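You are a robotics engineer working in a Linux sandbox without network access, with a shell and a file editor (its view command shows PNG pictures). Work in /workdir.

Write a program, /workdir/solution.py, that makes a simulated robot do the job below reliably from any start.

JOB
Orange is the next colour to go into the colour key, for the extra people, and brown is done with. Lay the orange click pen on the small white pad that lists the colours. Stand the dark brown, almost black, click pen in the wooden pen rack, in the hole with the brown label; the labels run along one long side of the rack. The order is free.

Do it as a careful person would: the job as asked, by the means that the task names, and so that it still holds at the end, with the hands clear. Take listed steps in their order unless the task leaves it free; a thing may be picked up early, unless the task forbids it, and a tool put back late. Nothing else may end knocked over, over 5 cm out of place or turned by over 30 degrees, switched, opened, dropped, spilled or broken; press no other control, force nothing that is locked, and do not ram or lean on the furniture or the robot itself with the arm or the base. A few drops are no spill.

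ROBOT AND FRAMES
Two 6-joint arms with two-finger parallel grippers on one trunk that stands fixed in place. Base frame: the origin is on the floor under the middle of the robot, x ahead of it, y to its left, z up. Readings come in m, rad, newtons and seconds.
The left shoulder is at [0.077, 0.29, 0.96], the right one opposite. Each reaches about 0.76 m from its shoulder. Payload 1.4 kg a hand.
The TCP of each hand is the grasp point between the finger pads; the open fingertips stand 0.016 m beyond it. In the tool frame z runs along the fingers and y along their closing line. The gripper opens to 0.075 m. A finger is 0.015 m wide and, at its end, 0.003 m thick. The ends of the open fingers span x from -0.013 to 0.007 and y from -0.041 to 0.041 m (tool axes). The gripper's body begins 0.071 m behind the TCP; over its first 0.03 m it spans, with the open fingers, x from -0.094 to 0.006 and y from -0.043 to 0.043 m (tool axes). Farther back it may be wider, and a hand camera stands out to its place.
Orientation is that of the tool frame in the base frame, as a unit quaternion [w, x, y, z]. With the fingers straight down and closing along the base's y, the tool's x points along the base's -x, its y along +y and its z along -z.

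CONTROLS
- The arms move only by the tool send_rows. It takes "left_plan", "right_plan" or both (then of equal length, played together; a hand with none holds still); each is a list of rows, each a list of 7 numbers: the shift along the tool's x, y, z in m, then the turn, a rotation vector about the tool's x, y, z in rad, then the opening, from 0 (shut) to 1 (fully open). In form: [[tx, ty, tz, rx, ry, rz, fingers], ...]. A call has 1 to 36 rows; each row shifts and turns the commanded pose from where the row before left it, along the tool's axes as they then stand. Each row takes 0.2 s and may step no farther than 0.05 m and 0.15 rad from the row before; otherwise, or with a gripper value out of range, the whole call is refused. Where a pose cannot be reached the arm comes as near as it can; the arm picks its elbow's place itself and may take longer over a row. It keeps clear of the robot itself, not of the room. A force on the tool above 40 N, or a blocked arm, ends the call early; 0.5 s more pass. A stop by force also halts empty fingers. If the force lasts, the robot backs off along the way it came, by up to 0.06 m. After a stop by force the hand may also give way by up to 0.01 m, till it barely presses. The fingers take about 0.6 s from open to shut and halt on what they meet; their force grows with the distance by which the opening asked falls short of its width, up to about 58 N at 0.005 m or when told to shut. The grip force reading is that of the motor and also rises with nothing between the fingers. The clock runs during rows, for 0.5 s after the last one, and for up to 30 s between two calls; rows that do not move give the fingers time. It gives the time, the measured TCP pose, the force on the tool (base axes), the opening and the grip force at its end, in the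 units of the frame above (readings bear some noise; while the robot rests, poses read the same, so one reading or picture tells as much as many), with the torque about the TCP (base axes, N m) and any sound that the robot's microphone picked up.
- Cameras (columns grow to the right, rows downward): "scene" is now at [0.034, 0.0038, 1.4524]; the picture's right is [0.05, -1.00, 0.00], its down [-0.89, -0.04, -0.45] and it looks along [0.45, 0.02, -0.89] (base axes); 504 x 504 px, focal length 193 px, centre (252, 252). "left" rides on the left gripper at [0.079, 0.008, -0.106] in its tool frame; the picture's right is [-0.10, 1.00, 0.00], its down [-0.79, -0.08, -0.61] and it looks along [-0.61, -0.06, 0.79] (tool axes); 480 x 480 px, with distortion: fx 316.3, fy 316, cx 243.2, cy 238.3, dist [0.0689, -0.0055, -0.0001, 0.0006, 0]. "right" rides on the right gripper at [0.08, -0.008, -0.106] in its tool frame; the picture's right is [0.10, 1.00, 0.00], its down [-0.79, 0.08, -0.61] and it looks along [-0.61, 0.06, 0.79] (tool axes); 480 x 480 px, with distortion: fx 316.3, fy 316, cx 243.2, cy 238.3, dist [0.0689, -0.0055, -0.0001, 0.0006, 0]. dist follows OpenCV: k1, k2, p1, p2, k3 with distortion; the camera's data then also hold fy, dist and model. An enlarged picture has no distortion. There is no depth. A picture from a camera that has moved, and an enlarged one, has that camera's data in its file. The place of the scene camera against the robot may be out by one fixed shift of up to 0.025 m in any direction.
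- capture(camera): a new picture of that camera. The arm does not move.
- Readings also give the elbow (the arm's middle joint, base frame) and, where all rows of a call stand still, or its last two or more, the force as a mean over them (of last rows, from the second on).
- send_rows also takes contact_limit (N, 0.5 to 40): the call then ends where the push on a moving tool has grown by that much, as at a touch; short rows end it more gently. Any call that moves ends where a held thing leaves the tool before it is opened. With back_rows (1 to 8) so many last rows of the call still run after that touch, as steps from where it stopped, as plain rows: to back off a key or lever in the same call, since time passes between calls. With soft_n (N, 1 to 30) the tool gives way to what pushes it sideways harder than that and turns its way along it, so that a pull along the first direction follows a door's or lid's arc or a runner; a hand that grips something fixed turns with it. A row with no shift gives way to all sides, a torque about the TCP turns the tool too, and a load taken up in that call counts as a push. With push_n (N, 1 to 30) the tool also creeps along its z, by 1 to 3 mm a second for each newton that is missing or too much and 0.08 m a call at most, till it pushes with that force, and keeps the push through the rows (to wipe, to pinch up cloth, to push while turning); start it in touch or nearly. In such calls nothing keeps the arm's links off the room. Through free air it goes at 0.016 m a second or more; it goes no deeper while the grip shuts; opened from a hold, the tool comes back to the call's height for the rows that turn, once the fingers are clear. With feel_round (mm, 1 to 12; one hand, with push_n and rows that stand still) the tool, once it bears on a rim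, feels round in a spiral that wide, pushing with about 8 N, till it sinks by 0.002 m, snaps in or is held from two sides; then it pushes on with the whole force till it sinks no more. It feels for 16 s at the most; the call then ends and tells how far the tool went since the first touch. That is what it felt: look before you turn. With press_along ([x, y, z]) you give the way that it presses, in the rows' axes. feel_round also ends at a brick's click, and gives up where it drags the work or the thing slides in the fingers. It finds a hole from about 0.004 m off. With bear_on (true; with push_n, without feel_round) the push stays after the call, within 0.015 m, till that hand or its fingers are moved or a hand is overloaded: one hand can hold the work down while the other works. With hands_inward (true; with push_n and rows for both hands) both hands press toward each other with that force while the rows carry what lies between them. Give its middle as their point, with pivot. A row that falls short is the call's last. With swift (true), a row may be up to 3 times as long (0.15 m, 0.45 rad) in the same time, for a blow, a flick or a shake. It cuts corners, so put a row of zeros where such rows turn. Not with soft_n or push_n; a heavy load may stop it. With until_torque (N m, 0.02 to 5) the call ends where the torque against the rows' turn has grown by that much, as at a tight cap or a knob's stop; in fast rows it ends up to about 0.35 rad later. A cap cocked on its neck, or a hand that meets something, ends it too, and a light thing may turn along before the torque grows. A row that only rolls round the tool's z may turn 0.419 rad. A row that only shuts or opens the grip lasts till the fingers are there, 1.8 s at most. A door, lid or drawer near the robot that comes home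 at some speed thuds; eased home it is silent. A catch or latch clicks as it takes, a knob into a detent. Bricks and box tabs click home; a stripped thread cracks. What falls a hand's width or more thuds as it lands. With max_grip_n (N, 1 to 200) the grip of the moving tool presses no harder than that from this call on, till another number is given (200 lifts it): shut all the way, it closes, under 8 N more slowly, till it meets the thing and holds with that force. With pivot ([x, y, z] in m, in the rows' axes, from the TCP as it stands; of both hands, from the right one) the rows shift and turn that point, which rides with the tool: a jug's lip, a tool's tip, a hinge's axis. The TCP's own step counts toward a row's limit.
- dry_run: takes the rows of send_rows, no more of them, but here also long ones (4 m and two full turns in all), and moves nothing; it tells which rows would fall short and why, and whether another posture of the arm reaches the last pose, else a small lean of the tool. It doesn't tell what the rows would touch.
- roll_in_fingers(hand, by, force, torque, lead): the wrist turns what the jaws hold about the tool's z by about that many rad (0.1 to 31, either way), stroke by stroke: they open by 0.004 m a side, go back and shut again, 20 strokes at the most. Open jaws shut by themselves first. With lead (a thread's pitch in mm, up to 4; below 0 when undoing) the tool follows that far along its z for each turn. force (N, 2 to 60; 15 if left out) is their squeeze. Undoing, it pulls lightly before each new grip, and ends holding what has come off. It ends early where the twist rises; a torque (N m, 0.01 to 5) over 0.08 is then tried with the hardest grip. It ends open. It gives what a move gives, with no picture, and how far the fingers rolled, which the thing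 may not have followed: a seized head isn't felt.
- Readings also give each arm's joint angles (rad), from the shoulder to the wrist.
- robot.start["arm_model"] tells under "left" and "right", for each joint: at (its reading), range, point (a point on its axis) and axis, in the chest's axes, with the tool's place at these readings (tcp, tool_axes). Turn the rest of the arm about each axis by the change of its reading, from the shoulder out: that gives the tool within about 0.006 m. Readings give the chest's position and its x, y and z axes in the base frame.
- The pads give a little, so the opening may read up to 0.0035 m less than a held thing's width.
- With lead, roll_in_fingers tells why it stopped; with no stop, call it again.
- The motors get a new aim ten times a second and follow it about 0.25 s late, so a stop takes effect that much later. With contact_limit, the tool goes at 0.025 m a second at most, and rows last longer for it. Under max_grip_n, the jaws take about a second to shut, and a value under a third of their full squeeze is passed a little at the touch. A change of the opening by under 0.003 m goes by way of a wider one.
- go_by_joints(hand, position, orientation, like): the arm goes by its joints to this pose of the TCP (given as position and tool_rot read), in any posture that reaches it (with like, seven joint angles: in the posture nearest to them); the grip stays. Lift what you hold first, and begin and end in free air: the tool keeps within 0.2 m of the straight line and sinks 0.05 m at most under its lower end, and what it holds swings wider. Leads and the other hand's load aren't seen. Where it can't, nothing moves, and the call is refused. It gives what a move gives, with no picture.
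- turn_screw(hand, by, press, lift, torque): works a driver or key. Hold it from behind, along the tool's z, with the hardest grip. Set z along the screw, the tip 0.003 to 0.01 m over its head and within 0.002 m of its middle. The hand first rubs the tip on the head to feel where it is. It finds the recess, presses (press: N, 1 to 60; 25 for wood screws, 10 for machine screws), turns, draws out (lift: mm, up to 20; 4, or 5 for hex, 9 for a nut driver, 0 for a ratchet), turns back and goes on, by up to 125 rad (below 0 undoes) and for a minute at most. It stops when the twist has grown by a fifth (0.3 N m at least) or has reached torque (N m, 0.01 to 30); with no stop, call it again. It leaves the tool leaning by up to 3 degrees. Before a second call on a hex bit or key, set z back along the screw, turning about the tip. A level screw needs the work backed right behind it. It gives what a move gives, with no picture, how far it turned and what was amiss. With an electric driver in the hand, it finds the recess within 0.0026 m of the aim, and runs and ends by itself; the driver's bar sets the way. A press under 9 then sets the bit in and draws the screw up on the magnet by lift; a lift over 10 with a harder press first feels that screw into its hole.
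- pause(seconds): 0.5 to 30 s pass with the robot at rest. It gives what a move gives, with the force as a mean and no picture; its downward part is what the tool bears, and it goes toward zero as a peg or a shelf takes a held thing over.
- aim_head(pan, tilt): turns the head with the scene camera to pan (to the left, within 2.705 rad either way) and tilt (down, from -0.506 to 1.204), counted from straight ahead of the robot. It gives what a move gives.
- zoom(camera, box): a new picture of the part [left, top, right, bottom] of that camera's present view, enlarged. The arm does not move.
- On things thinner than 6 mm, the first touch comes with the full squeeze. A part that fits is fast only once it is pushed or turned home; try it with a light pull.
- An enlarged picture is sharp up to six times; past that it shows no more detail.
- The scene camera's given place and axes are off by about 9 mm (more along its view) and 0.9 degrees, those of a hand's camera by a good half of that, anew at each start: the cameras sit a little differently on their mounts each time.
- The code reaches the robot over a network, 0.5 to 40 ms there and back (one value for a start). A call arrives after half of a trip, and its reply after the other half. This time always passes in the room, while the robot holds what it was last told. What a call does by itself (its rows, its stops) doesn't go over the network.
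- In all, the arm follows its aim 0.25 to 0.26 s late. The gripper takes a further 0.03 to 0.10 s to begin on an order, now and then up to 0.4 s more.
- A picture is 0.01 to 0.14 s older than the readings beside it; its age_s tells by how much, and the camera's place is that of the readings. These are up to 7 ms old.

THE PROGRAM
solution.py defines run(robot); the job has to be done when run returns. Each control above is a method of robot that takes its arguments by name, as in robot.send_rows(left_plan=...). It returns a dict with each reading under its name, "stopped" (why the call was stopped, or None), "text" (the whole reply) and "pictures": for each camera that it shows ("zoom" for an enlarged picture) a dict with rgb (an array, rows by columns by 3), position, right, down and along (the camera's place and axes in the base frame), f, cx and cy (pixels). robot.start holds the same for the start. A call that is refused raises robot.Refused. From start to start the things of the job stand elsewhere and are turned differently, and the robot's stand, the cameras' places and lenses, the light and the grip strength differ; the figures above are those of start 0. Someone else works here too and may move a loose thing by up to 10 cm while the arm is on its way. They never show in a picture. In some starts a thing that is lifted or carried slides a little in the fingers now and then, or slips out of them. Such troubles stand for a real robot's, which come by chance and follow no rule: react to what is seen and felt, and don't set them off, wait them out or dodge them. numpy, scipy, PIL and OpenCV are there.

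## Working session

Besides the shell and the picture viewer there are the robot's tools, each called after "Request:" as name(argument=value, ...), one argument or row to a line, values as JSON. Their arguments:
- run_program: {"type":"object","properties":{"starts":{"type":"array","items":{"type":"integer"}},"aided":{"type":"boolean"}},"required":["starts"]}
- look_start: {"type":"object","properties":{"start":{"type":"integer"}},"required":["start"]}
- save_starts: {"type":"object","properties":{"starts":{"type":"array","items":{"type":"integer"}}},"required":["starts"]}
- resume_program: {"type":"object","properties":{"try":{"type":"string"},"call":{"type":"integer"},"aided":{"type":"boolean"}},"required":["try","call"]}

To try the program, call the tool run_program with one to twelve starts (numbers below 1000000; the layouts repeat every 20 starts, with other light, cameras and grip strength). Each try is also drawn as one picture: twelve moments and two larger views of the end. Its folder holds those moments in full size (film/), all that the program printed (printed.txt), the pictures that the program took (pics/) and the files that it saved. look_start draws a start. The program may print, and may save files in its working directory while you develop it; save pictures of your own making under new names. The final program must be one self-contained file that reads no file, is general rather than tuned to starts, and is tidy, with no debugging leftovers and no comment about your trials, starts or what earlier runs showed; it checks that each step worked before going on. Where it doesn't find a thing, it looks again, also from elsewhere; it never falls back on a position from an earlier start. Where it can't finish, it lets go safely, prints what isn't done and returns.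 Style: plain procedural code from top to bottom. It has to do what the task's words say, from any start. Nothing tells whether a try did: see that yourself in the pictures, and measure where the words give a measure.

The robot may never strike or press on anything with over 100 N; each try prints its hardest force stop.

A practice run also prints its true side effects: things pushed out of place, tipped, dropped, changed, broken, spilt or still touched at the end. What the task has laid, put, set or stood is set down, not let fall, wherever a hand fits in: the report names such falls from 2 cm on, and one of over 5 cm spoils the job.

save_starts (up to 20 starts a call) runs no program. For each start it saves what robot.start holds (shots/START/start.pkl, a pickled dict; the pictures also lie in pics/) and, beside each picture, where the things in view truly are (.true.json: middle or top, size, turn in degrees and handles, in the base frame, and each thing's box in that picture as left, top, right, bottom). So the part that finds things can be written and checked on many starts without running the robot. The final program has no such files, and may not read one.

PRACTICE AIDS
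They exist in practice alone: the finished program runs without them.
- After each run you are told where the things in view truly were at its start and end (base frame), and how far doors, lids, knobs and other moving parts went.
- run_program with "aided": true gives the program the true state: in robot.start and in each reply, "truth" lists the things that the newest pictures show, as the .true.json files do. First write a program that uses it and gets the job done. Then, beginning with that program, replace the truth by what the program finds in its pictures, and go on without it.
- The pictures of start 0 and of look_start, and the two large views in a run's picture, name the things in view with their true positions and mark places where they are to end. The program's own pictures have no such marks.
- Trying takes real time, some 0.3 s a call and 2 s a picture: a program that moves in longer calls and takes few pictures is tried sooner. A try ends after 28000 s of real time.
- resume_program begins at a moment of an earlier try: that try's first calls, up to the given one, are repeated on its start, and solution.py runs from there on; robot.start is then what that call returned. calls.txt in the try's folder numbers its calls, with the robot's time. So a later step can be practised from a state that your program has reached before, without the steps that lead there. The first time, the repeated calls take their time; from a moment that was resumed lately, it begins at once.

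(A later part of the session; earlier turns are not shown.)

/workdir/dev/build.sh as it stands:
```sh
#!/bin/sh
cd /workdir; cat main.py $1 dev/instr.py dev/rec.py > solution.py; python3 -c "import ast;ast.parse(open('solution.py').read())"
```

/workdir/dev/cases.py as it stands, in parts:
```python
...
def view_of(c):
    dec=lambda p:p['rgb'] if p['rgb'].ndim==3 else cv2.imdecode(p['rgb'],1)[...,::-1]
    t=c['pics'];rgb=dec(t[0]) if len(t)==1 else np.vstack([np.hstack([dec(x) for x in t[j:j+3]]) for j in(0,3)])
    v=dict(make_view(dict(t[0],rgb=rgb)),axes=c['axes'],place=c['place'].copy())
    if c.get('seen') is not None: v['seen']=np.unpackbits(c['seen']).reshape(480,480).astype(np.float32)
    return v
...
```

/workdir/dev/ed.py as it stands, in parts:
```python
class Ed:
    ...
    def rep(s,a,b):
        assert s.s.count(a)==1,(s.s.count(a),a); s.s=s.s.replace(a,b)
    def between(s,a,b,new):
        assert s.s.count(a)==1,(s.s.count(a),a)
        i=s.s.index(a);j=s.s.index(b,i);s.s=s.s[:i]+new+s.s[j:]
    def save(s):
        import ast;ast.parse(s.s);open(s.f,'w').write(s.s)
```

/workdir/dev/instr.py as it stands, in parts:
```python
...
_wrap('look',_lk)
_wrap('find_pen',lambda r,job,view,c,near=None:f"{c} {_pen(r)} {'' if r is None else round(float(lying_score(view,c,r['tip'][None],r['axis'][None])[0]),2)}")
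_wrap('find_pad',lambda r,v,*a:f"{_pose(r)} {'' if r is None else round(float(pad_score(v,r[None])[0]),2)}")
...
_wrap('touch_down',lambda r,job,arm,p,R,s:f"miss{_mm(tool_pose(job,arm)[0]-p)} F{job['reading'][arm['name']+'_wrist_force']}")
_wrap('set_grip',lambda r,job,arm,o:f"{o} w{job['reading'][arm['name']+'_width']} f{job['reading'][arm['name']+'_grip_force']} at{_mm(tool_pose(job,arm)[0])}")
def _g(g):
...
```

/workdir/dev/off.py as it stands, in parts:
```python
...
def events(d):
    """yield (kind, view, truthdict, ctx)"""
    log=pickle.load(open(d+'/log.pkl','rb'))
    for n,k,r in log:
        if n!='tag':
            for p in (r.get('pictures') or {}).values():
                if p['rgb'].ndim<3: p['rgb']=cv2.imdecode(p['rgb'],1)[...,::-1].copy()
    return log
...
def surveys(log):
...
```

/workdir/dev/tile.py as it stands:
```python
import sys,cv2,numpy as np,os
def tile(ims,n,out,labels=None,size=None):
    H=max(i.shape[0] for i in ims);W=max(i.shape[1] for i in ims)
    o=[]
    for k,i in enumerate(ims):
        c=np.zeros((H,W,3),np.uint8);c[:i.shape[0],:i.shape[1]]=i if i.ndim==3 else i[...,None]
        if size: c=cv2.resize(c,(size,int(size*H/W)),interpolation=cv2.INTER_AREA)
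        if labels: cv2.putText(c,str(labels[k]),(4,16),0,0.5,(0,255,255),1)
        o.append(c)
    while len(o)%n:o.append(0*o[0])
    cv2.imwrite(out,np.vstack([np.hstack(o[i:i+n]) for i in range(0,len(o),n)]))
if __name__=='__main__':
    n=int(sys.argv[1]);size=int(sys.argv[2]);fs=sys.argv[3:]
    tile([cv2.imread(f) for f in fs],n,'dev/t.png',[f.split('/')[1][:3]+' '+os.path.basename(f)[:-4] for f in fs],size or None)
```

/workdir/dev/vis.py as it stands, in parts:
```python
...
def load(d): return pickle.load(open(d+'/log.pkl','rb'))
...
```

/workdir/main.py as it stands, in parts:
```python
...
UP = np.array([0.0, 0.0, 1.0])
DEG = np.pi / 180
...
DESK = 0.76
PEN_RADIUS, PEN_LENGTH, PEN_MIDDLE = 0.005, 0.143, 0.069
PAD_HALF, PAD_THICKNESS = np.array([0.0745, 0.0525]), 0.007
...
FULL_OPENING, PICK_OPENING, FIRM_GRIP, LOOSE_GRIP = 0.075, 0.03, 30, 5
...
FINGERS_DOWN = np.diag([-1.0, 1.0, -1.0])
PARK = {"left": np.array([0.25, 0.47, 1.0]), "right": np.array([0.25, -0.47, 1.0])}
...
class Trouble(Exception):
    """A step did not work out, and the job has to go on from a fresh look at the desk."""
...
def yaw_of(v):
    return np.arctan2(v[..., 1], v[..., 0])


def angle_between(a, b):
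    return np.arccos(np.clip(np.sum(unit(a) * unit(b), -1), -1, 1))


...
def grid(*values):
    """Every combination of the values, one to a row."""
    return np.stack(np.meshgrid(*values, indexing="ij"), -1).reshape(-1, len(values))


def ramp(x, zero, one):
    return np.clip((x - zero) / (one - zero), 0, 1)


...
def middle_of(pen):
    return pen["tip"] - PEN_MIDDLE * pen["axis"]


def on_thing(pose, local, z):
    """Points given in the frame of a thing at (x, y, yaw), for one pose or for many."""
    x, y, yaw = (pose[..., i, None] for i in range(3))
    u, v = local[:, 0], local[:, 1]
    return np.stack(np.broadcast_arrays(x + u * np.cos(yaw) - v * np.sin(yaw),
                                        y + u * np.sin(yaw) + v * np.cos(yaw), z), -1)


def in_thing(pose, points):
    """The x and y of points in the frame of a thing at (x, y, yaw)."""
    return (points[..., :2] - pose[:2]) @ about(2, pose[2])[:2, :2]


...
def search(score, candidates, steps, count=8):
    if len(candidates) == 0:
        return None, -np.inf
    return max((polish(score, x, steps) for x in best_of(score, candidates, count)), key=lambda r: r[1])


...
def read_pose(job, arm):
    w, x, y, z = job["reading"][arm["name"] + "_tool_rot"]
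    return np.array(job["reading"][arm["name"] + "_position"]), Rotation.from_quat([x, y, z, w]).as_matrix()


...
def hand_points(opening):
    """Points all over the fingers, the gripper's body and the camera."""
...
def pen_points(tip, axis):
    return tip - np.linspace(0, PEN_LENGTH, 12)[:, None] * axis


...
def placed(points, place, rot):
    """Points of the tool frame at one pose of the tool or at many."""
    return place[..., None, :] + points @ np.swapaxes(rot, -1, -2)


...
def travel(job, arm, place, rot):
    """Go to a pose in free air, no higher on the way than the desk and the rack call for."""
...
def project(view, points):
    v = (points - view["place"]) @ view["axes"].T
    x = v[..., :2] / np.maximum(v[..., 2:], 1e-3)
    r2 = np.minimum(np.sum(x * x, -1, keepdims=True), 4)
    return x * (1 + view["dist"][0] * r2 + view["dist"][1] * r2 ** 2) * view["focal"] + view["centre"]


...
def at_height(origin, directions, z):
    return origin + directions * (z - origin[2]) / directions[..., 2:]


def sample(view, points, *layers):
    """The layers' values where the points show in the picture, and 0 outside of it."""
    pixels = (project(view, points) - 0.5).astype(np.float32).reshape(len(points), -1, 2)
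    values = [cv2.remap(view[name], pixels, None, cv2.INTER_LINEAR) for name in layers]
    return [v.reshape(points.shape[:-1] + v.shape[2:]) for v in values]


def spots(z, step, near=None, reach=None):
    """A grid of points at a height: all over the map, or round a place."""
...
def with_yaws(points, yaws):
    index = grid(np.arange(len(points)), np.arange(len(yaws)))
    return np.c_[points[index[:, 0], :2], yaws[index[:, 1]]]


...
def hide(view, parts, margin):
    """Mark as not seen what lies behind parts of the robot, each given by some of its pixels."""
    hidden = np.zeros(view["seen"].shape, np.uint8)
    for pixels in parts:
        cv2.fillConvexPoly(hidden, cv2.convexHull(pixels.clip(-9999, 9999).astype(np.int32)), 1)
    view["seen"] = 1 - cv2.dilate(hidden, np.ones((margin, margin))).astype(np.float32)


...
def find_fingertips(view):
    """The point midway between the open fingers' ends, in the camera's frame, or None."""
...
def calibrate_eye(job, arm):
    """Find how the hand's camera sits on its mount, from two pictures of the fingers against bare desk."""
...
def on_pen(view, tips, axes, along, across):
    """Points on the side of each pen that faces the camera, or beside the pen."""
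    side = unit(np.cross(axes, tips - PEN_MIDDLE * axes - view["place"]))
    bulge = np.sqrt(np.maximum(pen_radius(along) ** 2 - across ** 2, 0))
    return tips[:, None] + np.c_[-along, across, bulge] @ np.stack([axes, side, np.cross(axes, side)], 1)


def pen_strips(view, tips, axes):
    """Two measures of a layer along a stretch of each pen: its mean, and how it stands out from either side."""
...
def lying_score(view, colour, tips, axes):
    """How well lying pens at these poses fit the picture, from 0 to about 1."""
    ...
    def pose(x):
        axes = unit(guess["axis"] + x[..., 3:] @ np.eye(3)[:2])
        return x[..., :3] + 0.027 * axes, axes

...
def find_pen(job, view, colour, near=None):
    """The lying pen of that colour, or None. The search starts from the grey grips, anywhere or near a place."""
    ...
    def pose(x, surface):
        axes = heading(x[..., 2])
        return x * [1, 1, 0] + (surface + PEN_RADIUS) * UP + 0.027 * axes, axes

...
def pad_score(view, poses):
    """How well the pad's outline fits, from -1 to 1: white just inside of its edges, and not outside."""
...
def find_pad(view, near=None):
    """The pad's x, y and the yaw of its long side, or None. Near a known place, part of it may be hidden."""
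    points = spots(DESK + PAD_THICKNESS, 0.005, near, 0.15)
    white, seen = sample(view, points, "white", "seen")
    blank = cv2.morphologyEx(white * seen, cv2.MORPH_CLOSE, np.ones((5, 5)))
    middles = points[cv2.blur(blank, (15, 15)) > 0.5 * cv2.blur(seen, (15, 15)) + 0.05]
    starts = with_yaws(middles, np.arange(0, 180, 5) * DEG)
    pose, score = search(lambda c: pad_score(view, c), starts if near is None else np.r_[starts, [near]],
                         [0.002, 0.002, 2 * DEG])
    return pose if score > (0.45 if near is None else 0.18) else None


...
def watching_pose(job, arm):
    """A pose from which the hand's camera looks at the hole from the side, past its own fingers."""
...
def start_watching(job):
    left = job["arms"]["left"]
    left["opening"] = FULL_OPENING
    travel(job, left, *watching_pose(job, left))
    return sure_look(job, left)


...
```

View /workdir/dev/t.png

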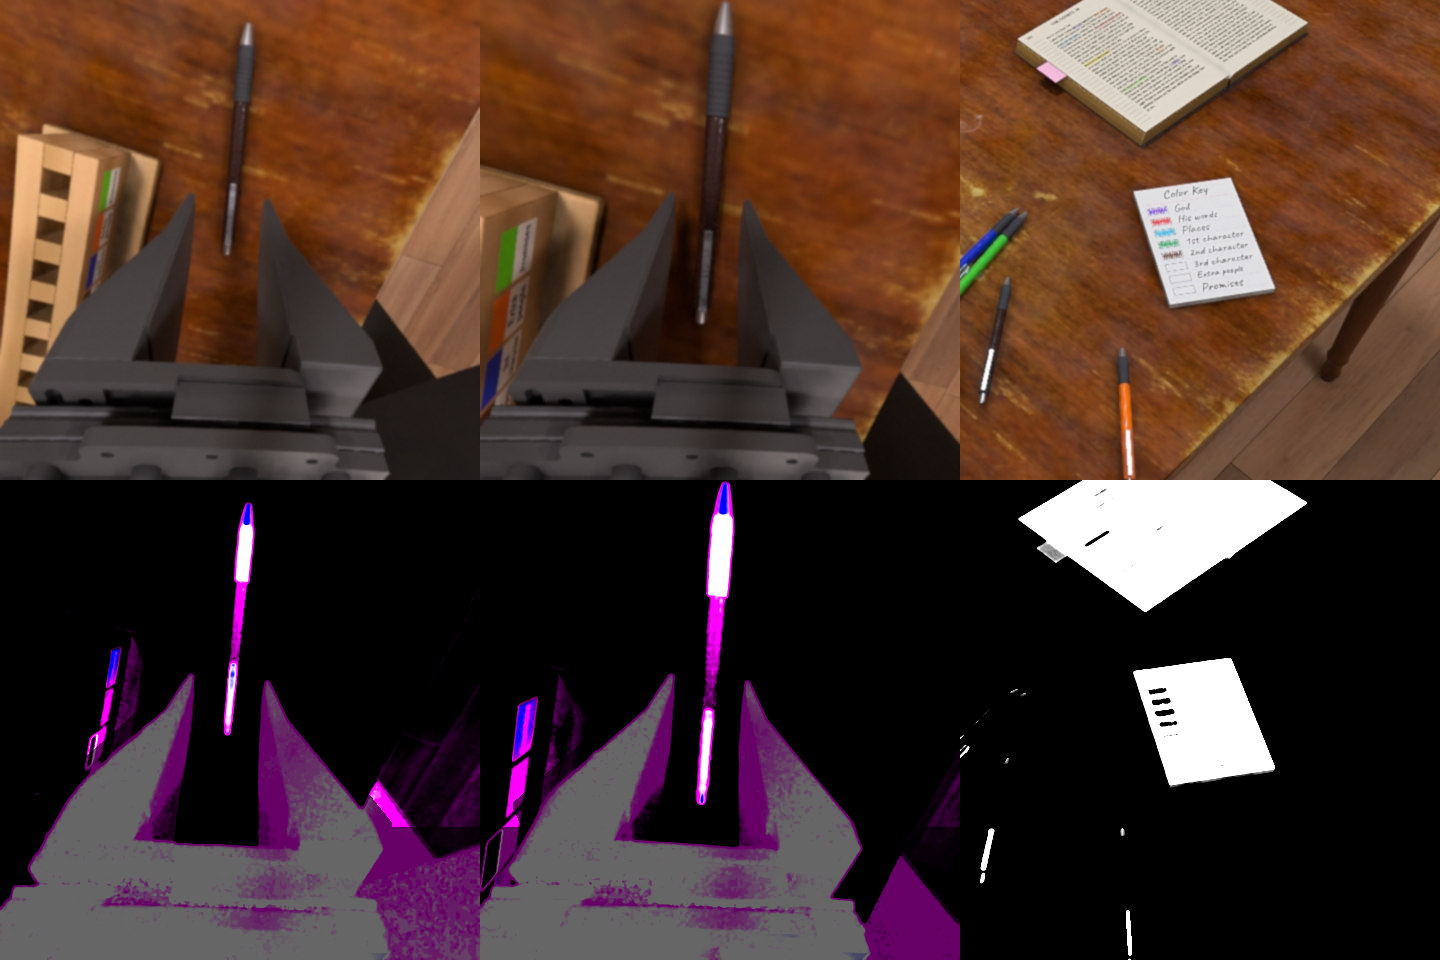

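```bash
cd /workdir; python3 - <<'E'
import json,glob
for s in range(20):
    d={}
    for f in glob.glob(f'shots/{s}/**/*.true.json',recursive=True):
        j=json.load(open(f))
        for t in (j if isinstance(j,list) else j.get('things',j)):
            d[t['name']]=t
    print(s,[(n,d[n].get('size')) for n in ('color key pad','pen rack','brown click pen','orange click pen') if n in d])
E
cat > dev/a.py <<'E'
from off import *
import glob
for d in ['runs/017_start16','runs/017_start17','runs/017_start18','runs/017_start19','runs/016_start15','runs/016_start3','runs/016_start12','runs/016_start13']:
    log=events(d)
    i,v,T,k=next(surveys(log))
    t=T['color key pad']
    pts=spots(DESK+PAD_THICKNESS,0.0005,np.array(t['centre']),0.12)
    w=sample(v,pts,'white')[0]>0.5
    n,l=cv2.connectedComponents(w.astype(np.uint8))
    c=l[240,240] or l[235,250]
    r=cv2.minAreaRect(np.argwhere(l==c).astype(np.float32))
    print(d,t['size'],np.array(r[1])/2,k[5])
E
dev/py dev/a.py
```

```text
0 [('color key pad', [0.105, 0.149, 0.007]), ('pen rack', [0.22, 0.072, 0.058]), ('brown click pen', [0.134, 0.01, 0.01]), ('orange click pen', [0.134, 0.01, 0.01])]
1 [('color key pad', [0.105, 0.149, 0.007]), ('pen rack', [0.22, 0.072, 0.058]), ('brown click pen', [0.134, 0.01, 0.01]), ('orange click pen', [0.134, 0.01, 0.01])]
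2 [('color key pad', [0.105, 0.149, 0.007]), ('pen rack', [0.22, 0.072, 0.058]), ('brown click pen', [0.134, 0.01, 0.01]), ('orange click pen', [0.134, 0.01, 0.01])]
3 [('color key pad', [0.105, 0.149, 0.007]), ('pen rack', [0.22, 0.072, 0.058]), ('brown click pen', [0.134, 0.01, 0.01]), ('orange click pen', [0.134, 0.01, 0.01])]
4 [('color key pad', [0.105, 0.149, 0.007]), ('pen rack', [0.22, 0.072, 0.058]), ('brown click pen', [0.134, 0.01, 0.01]), ('orange click pen', [0.134, 0.01, 0.01])]
5 [('color key pad', [0.105, 0.149, 0.007]), ('pen rack', [0.22, 0.072, 0.058]), ('brown click pen', [0.134, 0.01, 0.01]), ('orange click pen', [0.134, 0.01, 0.01])]
6 [('color key pad', [0.105, 0.149, 0.007]), ('pen rack', [0.22, 0.072, 0.058]), ('brown click pen', [0.134, 0.01, 0.01]), ('orange click pen', [0.134, 0.01, 0.01])]
7 [('color key pad', [0.105, 0.149, 0.007]), ('pen rack', [0.22, 0.072, 0.058]), ('brown click pen', [0.134, 0.01, 0.01]), ('orange click pen', [0.134, 0.01, 0.01])]
8 [('color key pad', [0.105, 0.149, 0.007]), ('pen rack', [0.22, 0.072, 0.058]), ('brown click pen', [0.134, 0.01, 0.01]), ('orange click pen', [0.134, 0.01, 0.01])]
9 [('color key pad', [0.105, 0.149, 0.007]), ('pen rack', [0.22, 0.072, 0.058]), ('brown click pen', [0.134, 0.01, 0.01]), ('orange click pen', [0.134, 0.01, 0.01])]
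10 [('color key pad', [0.105, 0.149, 0.007]), ('pen rack', [0.22, 0.072, 0.058]), ('brown click pen', [0.134, 0.01, 0.01]), ('orange click pen', [0.134, 0.01, 0.01])]
11 [('color key pad', [0.105, 0.149, 0.007]), ('pen rack', [0.22, 0.072, 0.058]), ('brown click pen', [0.134, 0.01, 0.01]), ('orange click pen', [0.134, 0.01, 0.01])]
12 [('color key pad', [0.105, 0.149, 0.007]), ('pen rack', [0.22, 0.072, 0.058]), ('brown click pen', [0.134, 0.01, 0.01]), ('orange click pen', [0.134, 0.01, 0.01])]
13 [('color key pad', [0.105, 0.149, 0.007]), ('pen rack', [0.22, 0.072, 0.058]), ('brown click pen', [0.134, 0.01, 0.01]), ('orange click pen', [0.134, 0.01, 0.01])]
14 [('color key pad', [0.105, 0.149, 0.007]), ('pen rack', [0.22, 0.072, 0.058]), ('brown click pen', [0.134, 0.01, 0.01]), ('orange click pen', [0.134, 0.01, 0.01])]
15 [('color key pad', [0.105, 0.149, 0.007]), ('pen rack', [0.22, 0.072, 0.058]), ('brown click pen', [0.134, 0.01, 0.01]), ('orange click pen', [0.134, 0.01, 0.01])]
16 [('color key pad', [0.105, 0.149, 0.007]), ('pen rack', [0.22, 0.072, 0.058]), ('brown click pen', [0.134, 0.01, 0.01]), ('orange click pen', [0.134, 0.01, 0.01])]
17 [('color key pad', [0.105, 0.149, 0.007]), ('pen rack', [0.22, 0.072, 0.058]), ('brown click pen', [0.134, 0.01, 0.01]), ('orange click pen', [0.134, 0.01, 0.01])]
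18 [('color key pad', [0.105, 0.149, 0.007]), ('pen rack', [0.22, 0.072, 0.058]), ('brown click pen', [0.134, 0.01, 0.01]), ('orange click pen', [0.134, 0.01, 0.01])]
19 [('color key pad', [0.105, 0.149, 0.007]), ('pen rack', [0.22, 0.072, 0.058]), ('brown click pen', [0.134, 0.01, 0.01]), ('orange click pen', [0.134, 0.01, 0.01])]
runs/017_start16 [0.105, 0.149, 0.007] [153.8087 108.2358] [ 0.6484 -0.2529  0.4451]
runs/017_start17 [0.105, 0.149, 0.007] [151.0616 108.328 ] [ 0.6215 -0.2319  0.6654]
runs/017_start18 [0.105, 0.149, 0.007] [155.5942 109.0152] None
runs/017_start19 [0.105, 0.149, 0.007] [106.7804 149.589 ] [ 0.5189 -0.0965  2.5875]
runs/016_start15 [0.105, 0.149, 0.007] [150.7878 106.6714] [ 0.6099 -0.2054  0.1505]
runs/016_start3 [0.105, 0.149, 0.007] [148.9704 106.9403] [ 0.593  -0.2502  0.0829]
runs/016_start12 [0.105, 0.149, 0.007] [106.307  150.2273] [ 0.6129 -0.3836  2.4347]
runs/016_start13 [0.105, 0.149, 0.007] [148.8593 105.0697] [ 0.6334 -0.2747  0.2989]
```

```bash
cd /workdir; cat dev/cases.py; cat dev/evalp.py; cat dev/evalc.py; cat dev/ed.py; ls runs | tr '\n' ' '; du -sh runs; df -h /workdir | tail -1
```

```text
"""collect (raw picture, pose, seen, truth-in-map) cases from logs into dev/cases/*.pkl"""
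from off import *
import glob,os
os.makedirs('dev/cases',exist_ok=True)
def tpen(t,off):
    a=heading(np.array(t['yaw']*DEG));return {'tip':np.array(t['centre'])+0.067*a+off,'axis':a}
def collect(d):
    log=pickle.load(open(d+'/log.pkl','rb'));out=[];T={};z=[];i=-1;off=None;seen_keys=set()
    for n,k,r in log:
        if n!='tag': i+=1;T.update(tr(r));fresh=tr(r)
        if n=='capture': last=r
        if n=='zoom' and k['camera']=='scene' and k['box'][2]-k['box'][0]==126: z.append(r)
        if n!='tag' or k[0] not in('survey','look') or 'brown rack hole' not in T: continue
        if k[0]=='survey':
            if k[4] is not None and k[5] is not None and off is None:
                h=np.array(T['brown rack hole']['top']);p=np.array(T['color key pad']['centre'])
                a,b=complex(*h[:2]),complex(*p[:2]);A,B=complex(*k[4][:2]),complex(*k[5][:2]);m=(B-A)/(b-a)
                off=lambda c,a=a,A=A,m=m:np.array([(A+(complex(*c[:2])-a)*m).real,(A+(complex(*c[:2])-a)*m).imag,c[2]])
            pics=[r['pictures']['zoom'] for r in z[-6:]];c=dict(kind='survey',pics=pics,axes=k[1],place=k[2])
        else: c=dict(kind='look',pics=[last['pictures'][k[1]]],axes=k[2],place=k[3],sure=k[4],seen=np.packbits(k[5]) if len(k)>5 else None)
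        if off is None: continue
        c['pens']={}
        for col in('orange','brown'):
            t=T[col+' click pen'];c['pens'][col]=dict(tpen(t,off(np.array(t['centre']))-np.array(t['centre'])),z=t['centre'][2],tilt=t.get('tilt'))
        t=T['color key pad'];c['pad']=np.r_[off(np.array(t['centre']))[:2],(t['yaw']+90)*DEG];c['hole']=off(np.r_[T['brown rack hole']['top'][:2],RACK_TOP]);c['name']=f"{d.split('/')[1]}:{i}"
        key=(c['kind'],tuple(np.round(c['place'],2)),str([(np.round(p['tip'],3)) for p in c['pens'].values()]))
        if key not in seen_keys: out.append(c);seen_keys.add(key)
    pickle.dump(out,open('dev/cases/'+d.split('/')[1]+'.pkl','wb'))
def view_of(c):
    dec=lambda p:p['rgb'] if p['rgb'].ndim==3 else cv2.imdecode(p['rgb'],1)[...,::-1]
    t=c['pics'];rgb=dec(t[0]) if len(t)==1 else np.vstack([np.hstack([dec(x) for x in t[j:j+3]]) for j in(0,3)])
    v=dict(make_view(dict(t[0],rgb=rgb)),axes=c['axes'],place=c['place'].copy())
    if c.get('seen') is not None: v['seen']=np.unpackbits(c['seen']).reshape(480,480).astype(np.float32)
    return v
def all_cases(pat='*'):
    for f in sorted(glob.glob(f'dev/cases/{pat}.pkl')): yield from pickle.load(open(f,'rb'))
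if __name__=='__main__':
    for d in sorted(glob.glob('runs/*')):
        if int(d[5:8])>=9 and os.path.exists(d+'/log.pkl') and not os.path.exists('dev/cases/'+d.split('/')[1]+'.pkl'): collect(d)
from cases import *
import sys
pat=sys.argv[1] if len(sys.argv)>1 else '*'
o=main.search;res=[]
def spy(*a,**k): res.append(o(*a,**k));return res[-1]
main.search=spy
def cmp(p,t):
    if p is None: return 'NONE(%.2f)'%res[-1][1]
    d=middle_of(p)-middle_of(t);return '%.2f a%.0f s%.0f y%.0f'%(res[-1][1],d@t['axis']*1000,d@np.cross(UP,t['axis'])*1000,((yaw_of(p['axis'])-yaw_of(t['axis']))/DEG+180)%360-180)
for c in all_cases(pat):
    v=view_of(c);out=f"{c['name']:16}{c['kind'][0]}";job={'pad':c['pad']}
    if c['kind']=='survey':
        hide(v,[project(v,placed(hand_points(FULL_OPENING),PARK[h],FINGERS_DOWN)) for h in PARK],61)
    for col,t in c['pens'].items():
        lies=t['z']<0.773
        if c['kind']=='survey':
            if lies: out+=f" | {col[0]} {cmp(find_pen(job,v,col),t)}"
            w=dict(v,grey=v['grey'].copy())
            if lies:
                for p in project(v,pen_points(t['tip'],t['axis'])): cv2.circle(w['grey'],tuple(int(x) for x in p),20,0,-1)
            find_pen(job,w,col);out+=' false %.2f'%res[-1][1]
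        elif lies and np.linalg.norm((middle_of(t)-at_height(v['place'],v['axes'][2]-0.4*v['axes'][1],DESK))[:2])<0.09:
            out+=f" | {col[0]} {cmp(find_pen(job,v,col,t['tip']-0.027*t['axis']),t)}"
    if c['kind']=='survey' or c['pens']['orange']['z']>0.775:
        p=find_pad(v,None if c['kind']=='survey' else c['pad']);out+=' | pad %.2f %s'%(res[-1][1],None if p is None else (in_thing(c['pad'],p)*1000).round())
    if '|' in out: print(out)
"""detection under extra colour casts / gains"""
from cases import *
o=main.search;res=[]
def spy(*a,**k): res.append(o(*a,**k));return res[-1]
main.search=spy
mv=main.make_view
import cases
for pat,gain in eval(sys.argv[1]):
    cases.make_view=lambda p:mv(dict(p,rgb=np.clip(p['rgb']*np.array(gain),0,255)))
    C=list(all_cases(pat));out=f'{pat} {gain}'
    c=C[0];v=view_of(c);job={'pad':c['pad']}
    hide(v,[project(v,placed(hand_points(FULL_OPENING),PARK[h],FINGERS_DOWN)) for h in PARK],61)
    def pen(v,col,t,near):
        p=find_pen(job,v,col,near);return ' %s%.2f%s'%(col[0],res[-1][1],'' if p is not None and np.linalg.norm(p['tip']-t['tip'])<0.012 else '!!')
    for col,t in c['pens'].items(): out+=pen(v,col,t,None)
    p=find_pad(v);out+=' pad%.2f'%res[-1][1];r=find_rack(v);h=None if r is None else brown_hole(v,r)
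    out+=' hole'+('NONE' if h is None else '%.0f'%(np.linalg.norm(h-c['hole'])*1000))+' bare%.2f |'%find_bare_desk(v).mean()
    for c in C[1:]:
        if c['kind']!='look': continue
        v=view_of(c)
        for col,t in c['pens'].items():
            if t['z']<0.7665 and v['place'][2]<0.92 and np.linalg.norm((middle_of(t)-at_height(v['place'],v['axes'][2]-0.2*v['axes'][1],DESK))[:2])<0.06: out+=pen(v,col,t,t['tip']-0.027*t['axis'])
        if c['pens']['orange']['z']>0.78 and np.linalg.norm(c['pens']['orange']['tip'][:2]-c['pad'][:2])<0.1: find_pad(v,c['pad']);out+=' p%.2f'%res[-1][1]
    print(out[:230],flush=True)
class Ed:
    def __init__(s,f='/workdir/main.py'): s.f=f;s.s=open(f).read()
    def rep(s,a,b):
        assert s.s.count(a)==1,(s.s.count(a),a); s.s=s.s.replace(a,b)
    def between(s,a,b,new):
        assert s.s.count(a)==1,(s.s.count(a),a)
        i=s.s.index(a);j=s.s.index(b,i);s.s=s.s[:i]+new+s.s[j:]
    def save(s):
        import ast;ast.parse(s.s);open(s.f,'w').write(s.s)
003_start0 004_start0 005_start0 006_start0 006_start1 006_start2 006_start3 007_start1 008_start12 009_start3 010_start1 010_start3 011_start0 011_start2 011_start4 011_start5 011_start6 011_start7 012_start0 012_start2 012_start4 012_start5 013_start0 014_start0 014_start1 014_start6 014_start7 014_start8 014_start9 015_start10 015_start11 015_start12 015_start13 015_start14 015_start7 016_start12 016_start13 016_start15 016_start3 017_start16 017_start17 017_start18 017_start19 1.5G	runs
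/dev/vda        252G  3.3G   78G   5% /
```

```bash
cd /workdir; cp main.py dev/main_017.py; cat > dev/e.py <<'E'
from ed import Ed
e=Ed()
e.between("def pen_strips(view, tips, axes):","def lying_score(",'''def pen_strips(view, tips, axes):
    """Two measures of a layer along a stretch of each pen: its mean, and how it stands out from either side."""
    def weighted(layer, first, last, count, across, weights):
        points = on_pen(view, tips, axes, *grid(np.linspace(first, last, count), across).T)
        values, seen = (v.reshape(len(tips), count, -1) for v in sample(view, points, layer, "seen"))
        seen = (1 - seen) @ np.abs(weights) < 0.01
        return ((values @ weights * seen).sum(1) / np.maximum(seen.sum(1), 0.4 * count)).T

    def strip(layer, first, last, count, across=(-0.002, 0, 0.002)):
        return weighted(layer, first, last, count, across, np.full((len(across), 1), 1 / len(across)))[0]

    def stands_out(layer, first, last, count):
        return weighted(layer, first, last, count, np.linspace(-0.008, 0.008, 9),
                        np.array([[-0.5, 0]] * 2 + [[0.2, 0.2]] * 5 + [[0, -0.5]] * 2))

    return strip, stands_out


''')
e.between("def find_pen(job, view, colour, near=None):","    grey, seen = sample(view, points",'''def find_pen(job, view, colour, expected=None):
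    """The lying pen of that colour, or None. The search starts from the grey grips: all, or those near a pose."""
    near, yaws = None, np.arange(0, 360, 4) * DEG
    if expected is not None:
        near = expected["tip"] - 0.027 * expected["axis"]
        yaws = yaw_of(expected["axis"]) + np.arange(-12, 13, 3) * DEG
    points = spots(DESK + PEN_RADIUS, 0.003, near, 0.07)
''')
e.rep('''    x, score = search(lambda c: lying_score(view, colour, *pose(c, DESK)),
                      with_yaws(grips, np.arange(0, 360, 4) * DEG), steps, count=20)
''','''    x, score = search(lambda c: lying_score(view, colour, *pose(c, DESK)), with_yaws(grips, yaws), steps, count=20)
''')
e.rep('''find_pen(job, view, colour, expected["tip"] - 0.027 * expected["axis"])''','''find_pen(job, view, colour, expected)''')
e.between("def pad_score(view, poses):","def find_pad(",'''def pad_score(view, poses):
    """How well the pad's outline fits, from -1 to 1: white just inside of its edges, and not outside."""
    def ring(margin, z):
        (a, b), along = PAD_HALF + margin, np.linspace(-0.85, 0.85, 9)
        local = np.r_[grid(along * a, [b]), grid(along * a, [-b]), grid([a], along * b), grid([-a], along * b)]
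        return sample(view, on_thing(poses, local, z), "white", "seen")

    total = 0
    for margin in (0.002, 0.004, 0.007):
        inside, seen_in = ring(-margin, DESK + PAD_THICKNESS)
        outside, seen_out = np.minimum(ring(margin, DESK + PAD_THICKNESS), ring(margin, DESK))
        total = total + ((inside - outside - 0.5) * seen_in * seen_out).mean(1)
    return total / 1.5


''')
e.save()
E
dev/py dev/e.py; sed -i 's/near=None:f"{c} {_pen/near=None:f"{c} {_pen/; s/lambda r,job,arm,o:f"{o} w/lambda r,job,arm,o,*a:f"{o} w/' dev/instr.py; dev/py dev/cases.py; ls dev/cases | tr '\n' ' '
cat > dev/evalpad.py <<'E'
from cases import *
import sys
o=main.search;res=[]
def spy(*a,**k): res.append(o(*a,**k));return res[-1]
main.search=spy
for pat in sys.argv[1:]:
  for f in sorted(glob.glob(f'dev/cases/{pat}.pkl')):
    out=f.split('/')[-1][:-4];n=0
    for c in pickle.load(open(f,'rb')):
        if c['kind']=='survey':
            on=c['pens']['orange']['z']>0.77
            if n>on: continue
            n+=1;v=view_of(c)
            p=find_pad(v);out+=' S%.2f%s'%(res[-1][1],None if p is None else (in_thing(c['pad'],p)*1000).round())
            if n==1:
                w=dict(v,white=v['white'].copy());cv2.fillConvexPoly(w['white'],project(v,on_thing(c['pad'],np.array([[1,1],[1,-1],[-1,-1],[-1,1]])*(PAD_HALF+0.02),DESK)).astype(np.int32),0)
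                find_pad(w);out+=' false%.2f'%res[-1][1]
        elif c['pens']['orange']['z']>0.775 and np.linalg.norm(c['pens']['orange']['tip'][:2]-c['pad'][:2])<0.12:
            v=view_of(c);p=find_pad(v,c['pad']);out+=' h%.2f%s'%(res[-1][1],None if p is None else (in_thing(c['pad'],p)*1000).round())
    print(out,flush=True)
E
time dev/py dev/evalpad.py '01[2-7]*'
```

```text
009_start3.pkl 011_start0.pkl 011_start2.pkl 011_start4.pkl 011_start5.pkl 011_start6.pkl 011_start7.pkl 012_start0.pkl 012_start2.pkl 012_start4.pkl 012_start5.pkl 014_start0.pkl 014_start1.pkl 014_start6.pkl 014_start7.pkl 014_start8.pkl 014_start9.pkl 015_start10.pkl 015_start11.pkl 015_start12.pkl 015_start13.pkl 015_start14.pkl 015_start7.pkl 016_start12.pkl 016_start13.pkl 016_start15.pkl 016_start3.pkl 017_start16.pkl 017_start17.pkl 017_start18.pkl 017_start19.pkl 012_start0 S0.96[-1. -1.] false0.04
012_start2 S0.97[-1. -1.] false0.21 h0.51[ 3. -1.] h0.55[ 3. -1.] S0.96[ 0. -1.]
012_start4 S1.00[-0.  0.] false0.49 h0.57[ 2. -1.] h0.45[-3.  0.] S0.99[-0.  0.]
012_start5 S1.00[0. 0.] false0.41 h0.72[ 3. -1.] h0.68[1. 1.] S0.99[-0. -0.]
014_start0 S0.98[1. 0.] false0.04 h0.80[1. 0.] h0.80[1. 0.] S0.97[1. 0.]
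014_start1 S1.00[ 0. -0.] false0.25 h0.62[-2. -0.] h0.66[-0. -0.] S1.00[-1. -0.]
014_start6 S1.00[-1. -1.] false0.17 h0.59[-2.  0.] S0.98[-1. -0.]
014_start7 S1.00[0. 1.] false0.22 h0.53[0. 1.] h0.51[0. 2.] S0.99[0. 2.]
014_start8 S0.99[0. 0.] false0.08 h0.50[1. 2.] h0.44[1. 2.] S0.97[-0.  1.]
014_start9 S1.00[1. 0.] false0.19 h0.72[1. 1.] h0.84[ 1. -0.] S0.97[ 1. -1.]
015_start10 S1.00[1. 1.] false0.22 h0.45[ 1. -0.] h0.42[ 2. -0.] S0.95[-0.  2.]
015_start11 S1.00[ 0. -0.] false0.17 h0.61[1. 0.] h0.68[ 3. -0.] S0.98[ 0. -1.]
015_start12 S1.00[ 0. -0.] false0.07 h0.74[-2. -0.] h0.77[-1.  0.] S0.93[ 0. -0.]
015_start13 S0.99[0. 0.] false0.14 h0.56[ 1. -0.] h0.66[-0.  1.] S0.96[0. 0.]
015_start14 S1.00[ 1. -1.] false0.50 h0.57[1. 1.] h0.54[3. 0.] S0.98[ 2. -0.]
015_start7 S1.00[-1.  1.] false0.22 h0.53[-0.  0.] h0.46[1. 1.] S0.99[-1.  1.]
016_start12 S1.00[ 0. -0.] false0.06 h0.66[-3.  0.] h0.76[-2.  0.] S0.99[ 0. -0.]
016_start13 S0.99[0. 0.] false0.13 h0.56[ 1. -0.] h0.64[0. 1.] S0.96[0. 0.]
016_start15 S1.00[-1.  1.] false0.09 h0.61[-4. -0.] h0.72[1. 1.] S0.94[-0.  1.]
016_start3 S1.00[0. 1.] false0.24 h0.56[-0.  1.] h0.53[-5.  0.] S0.96[0. 1.]
017_start16 S1.00[ 1. -0.] false0.06 h0.57[ 1. -0.] h0.58[ 2. -1.] S0.96[ 2. -0.]
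017_start17 S1.00[ 1. -0.] false0.23 h0.55[0. 0.] h0.60[ 2. -0.] S0.98[-0. -0.]
017_start18
017_start19 S1.00[-0. -0.] false0.19 h0.50[0. 1.] h0.47[-4.  0.] S0.98[-1. -0.]
real	6m49.681s
user	6m43.673s
sys	0m4.124s
```

```bash
cd /workdir; python3 - <<'E'
import sys;sys.path.insert(0,'dev')
from ed import Ed
e=Ed();e.rep("score > (0.45 if near is None else 0.18)","score > (0.7 if near is None else 0.22)");e.save()
e=Ed('/workdir/dev/cases.py')
e.rep("""            pics=[r['pictures']['zoom'] for r in z[-6:]]""","""            if k[4] is not None and k[5] is None and off is None:
                dd=np.r_[k[4][:2]-np.array(T['brown rack hole']['top'])[:2],0];off=lambda c,dd=dd:c+dd
            pics=[r['pictures']['zoom'] for r in z[-6:]]""");e.save()
E
rm dev/cases/017_start18.pkl; dev/py dev/cases.py
cat > dev/evalp.py <<'E'
from cases import *
import sys
o=main.search;res=[]
def spy(*a,**k): res.append(o(*a,**k));return res[-1]
main.search=spy
def cmp(p,t):
    if p is None: return 'NONE(%.2f)'%res[-1][1]
    d=middle_of(p)-middle_of(t);e=(d@t['axis']*1000,d@np.cross(UP,t['axis'])*1000,((yaw_of(p['axis'])-yaw_of(t['axis']))/DEG+180)%360-180)
    return '%.2f'%res[-1][1]+('' if abs(e[0])<5 and abs(e[1])<4 and abs(e[2])<3.5 else '!(a%.0f s%.0f y%.0f)'%e)
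for pat in sys.argv[1:]:
  for f in sorted(glob.glob(f'dev/cases/{pat}.pkl')):
    out=f.split('/')[-1][:-4];done=set();H={'orange':[],'brown':[]}
    for c in pickle.load(open(f,'rb')):
        job={'pad':c['pad']};v=None
        for col,t in c['pens'].items():
            lies=t['z']<0.773
            if c['kind']=='survey':
                key=(col,tuple(np.round(t['tip'],2)))
                if key in done: continue
                v=v or view_of(c);hide(v,[project(v,placed(hand_points(FULL_OPENING),PARK[h],FINGERS_DOWN)) for h in PARK],61)
                if lies: out+=f" {col[0].upper()}{cmp(find_pen(job,v,col),t)}"
                if not any(k[0]==col for k in done) or not lies:
                    w=dict(v,grey=v['grey'].copy())
                    if lies:
                        for p in project(v,pen_points(t['tip'],t['axis'])): cv2.circle(w['grey'],tuple(int(x) for x in p),20,0,-1)
                    find_pen(job,w,col);out+='(f%.2f)'%res[-1][1]
                done.add(key)
            elif lies and len(H[col])<6 and t['z']<0.7665 and c['place'][2]<1.0 and np.linalg.norm((middle_of(t)-at_height(c['place'],c['axes'][2]-0.2*c['axes'][1],DESK))[:2])<0.06:
                v=v or view_of(c);H[col].append(cmp(find_pen(job,v,col,t),t))
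    print(out,'| o',*H['orange'],'| b',*H['brown'],flush=True)
E
(time dev/py dev/evalp.py '012*' '014*' '015_start1[014]' > dev/p1.txt) 2>dev/p1.err & dev/py dev/evalp.py '016*' '017*' > dev/p2.txt; dev/py dev/evalpad.py 017_start18; wait; cat dev/p1.txt dev/p2.txt dev/p1.err
```

```text
Still running in the background as job /tmp/bash_jobs.1000/2e24686d88f8 (pid 3200).
```

```bash
cat /tmp/bash_jobs.1000/2e24686d88f8/stdout /tmp/bash_jobs.1000/2e24686d88f8/stderr
```

```text
017_start18 S0.98[ 7. -4.] false0.23
012_start0 O0.75(f0.16) B0.78(f0.46) | o | b
012_start2 O0.69(f0.14) B0.71(f0.30) O0.70 B0.66(f0.51) | o 0.76 0.60 | b 0.82 0.75 0.73 0.77
012_start4 O0.74(f0.14) B0.77(f0.31) O0.72 B0.69(f0.50) | o 0.78 0.72 | b 0.80 0.75 0.74 0.76
012_start5 O0.68(f0.15) B0.78(f0.40) O0.77 B0.69(f0.41) | o 0.78 0.59 | b 0.83 0.78 0.74 0.76
014_start0 O0.74(f0.15) B0.78(f0.46) O0.73 B0.79(f0.49) | o 0.72 | b 0.81 0.82 0.72 0.71
014_start1 O0.76(f0.15) B0.76(f0.31) O0.74 B0.84(f0.32) | o 0.63 | b 0.82 0.78 0.73 0.76
014_start6 O0.69(f0.16) B0.78(f0.36) O0.75 B0.68(f0.36) | o 0.42 | b 0.68 0.74 0.73 0.73
014_start7 O0.62(f0.14) B0.77(f0.30) O0.66 B0.79 B0.72 B0.74 B0.72 B0.69 | o 0.57 | b 0.76 0.69 0.82 0.82 0.79 0.72
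014_start8 O0.71(f0.12) B0.79(f0.33) O0.78(f0.44) | o 0.83 0.84 | b 0.63 0.62
014_start9 O0.61(f0.14) B0.72(f0.36) O0.75 B0.67(f0.27) | o 0.45 | b 0.76 0.77 0.74 0.73
015_start10 O0.73(f0.16) B0.82(f0.27) O0.72 B0.72(f0.46) | o 0.80 0.72 | b 0.77 0.74 0.70 0.71
015_start11 O0.71(f0.17) B0.79(f0.42) O0.79 B0.71(f0.42) | o 0.54 | b 0.72 0.71 0.77 0.77
015_start14 O0.74(f0.13) B0.76(f0.45) O0.76 B0.70(f0.38) | o 0.75 0.50 | b 0.80 0.80 0.74 0.78
016_start12 O0.69(f0.16) B0.79(f0.42) O0.85(f0.40) | o 0.55 | b 0.74 0.73
016_start13 O0.79(f0.18) B0.79(f0.46) O0.76(f0.49) | o 0.62 | b 0.36!(a-48 s61 y-11) 0.54 0.60
016_start15 O0.79(f0.17) B0.82(f0.41) O0.73 B0.67(f0.46) | o 0.87 0.68 | b 0.74 0.77 0.75 0.77
016_start3 O0.68(f0.16) B0.74(f0.31) O0.77(f0.42) | o 0.69 0.60 | b 0.81 0.75
017_start16 O0.70(f0.15) B0.74(f0.31) O0.73 | o 0.53 0.53 | b 0.70 0.65 0.67 0.68
017_start17 O0.64(f0.15) B0.80(f0.47) O0.73 B0.68(f0.44) | o 0.69 0.52 | b 0.74 0.72 0.72 0.75
017_start18 O0.64!(a5 s-0 y-0)(f0.15) B0.84(f0.30) B0.82(f0.29) | o | b 0.76 0.79 0.75 0.70
017_start19 O0.69(f0.16) B0.69(f0.32) O0.84 B0.67(f0.35) | o 0.70 0.59 | b 0.79 0.79 0.61 0.65

real	19m0.293s
user	18m42.938s
sys	0m14.050s
```

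```bash
cd /workdir; cat > dev/e.py <<'E'
from ed import Ed
e=Ed()
e.between("def calibrate_eye(job, arm):","    places = spots(",'''def calibrate_eye(job, arm):
    """Find how the hand's camera sits on its mount, from two pictures of the fingers against bare desk."""
''')
e.rep('''        tips, rot = find_fingertips(view), view["axes"] @ view["tool"]
''','''        tips, rot = find_fingertips(view), view["axes"] @ view["tool"]
        stated = view["axes"] @ (read_pose(job, arm)[0] - view["place"])
''')
e.rep('''        if np.linalg.norm(place - view["axes"] @ (read_pose(job, arm)[0] - view["place"])) < 0.03:
            found.append(place)
    raise Trouble(f"the {arm['name']} fingers do not show clearly")
''','''        if np.linalg.norm(place - stated) < 0.03:
            found.append(place)
    arm["eye"] = (np.median(found + [stated], 0), rot)
''')
e.rep('''           "detours": {"orange": 0, "brown": 0},
''','''           "detours": {"orange": 0, "brown": 0}, "picks": [], "watches": 0,
''')
e.rep('''    """For each grasp, the cost of taking the lying pen with it, and the best roll of the hand."""
''','''    """For each grasp, the cost of taking the lying pen with it, and the best roll of the hand.

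    A grasp costs more where a like one was tried and has left the pen lying in the same place.
    """
''')
e.rep('''    return table.min(1) + grasps["cost"] + 3 * ramp(room, 0.012, 0), rolls[table.argmin(1)]
''','''    failures = sum(angle_between(grasps["frame"][..., 0], axis) < 12 * DEG for hand, axis, middle in job["picks"]
                   if hand == arm["name"] and np.linalg.norm(middle - middle_of(pen)) < 0.01)
    return table.min(1) + grasps["cost"] + 3 * ramp(room, 0.012, 0) + failures, rolls[table.argmin(1)]
''')
e.rep('''    pen = job["pens"][colour]
    place, rot = pose(pen)
    arm["opening"] = PICK_OPENING
''','''    pen = job["pens"][colour]
    job["picks"].append((arm["name"], grasp["frame"][:, 0], middle_of(pen)))
    place, rot = pose(pen)
    arm["opening"] = PICK_OPENING
''')
e.rep('''def watching_pose(job, arm):
''','''def watching_pose(job, arm, best_side):
''')
e.rep('''((side - 90 * DEG) / (30 * DEG)) ** 2 + ((slope''','''((side - best_side) / (30 * DEG)) ** 2 + ((slope''')
e.rep('''def start_watching(job):
    left = job["arms"]["left"]
    left["opening"] = FULL_OPENING
    travel(job, left, *watching_pose(job, left))
''','''def start_watching(job):
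    """Point the left hand's camera at the hole; from another side once it has been needed twice."""
    left, sides = job["arms"]["left"], [90, 90, 120, 70]
    left["opening"] = FULL_OPENING
    travel(job, left, *watching_pose(job, left, sides[job["watches"] % len(sides)] * DEG))
    job["watches"] += 1
''')
e.save()
E
dev/py dev/e.py; dev/build.sh
```

```text
(no output)
```

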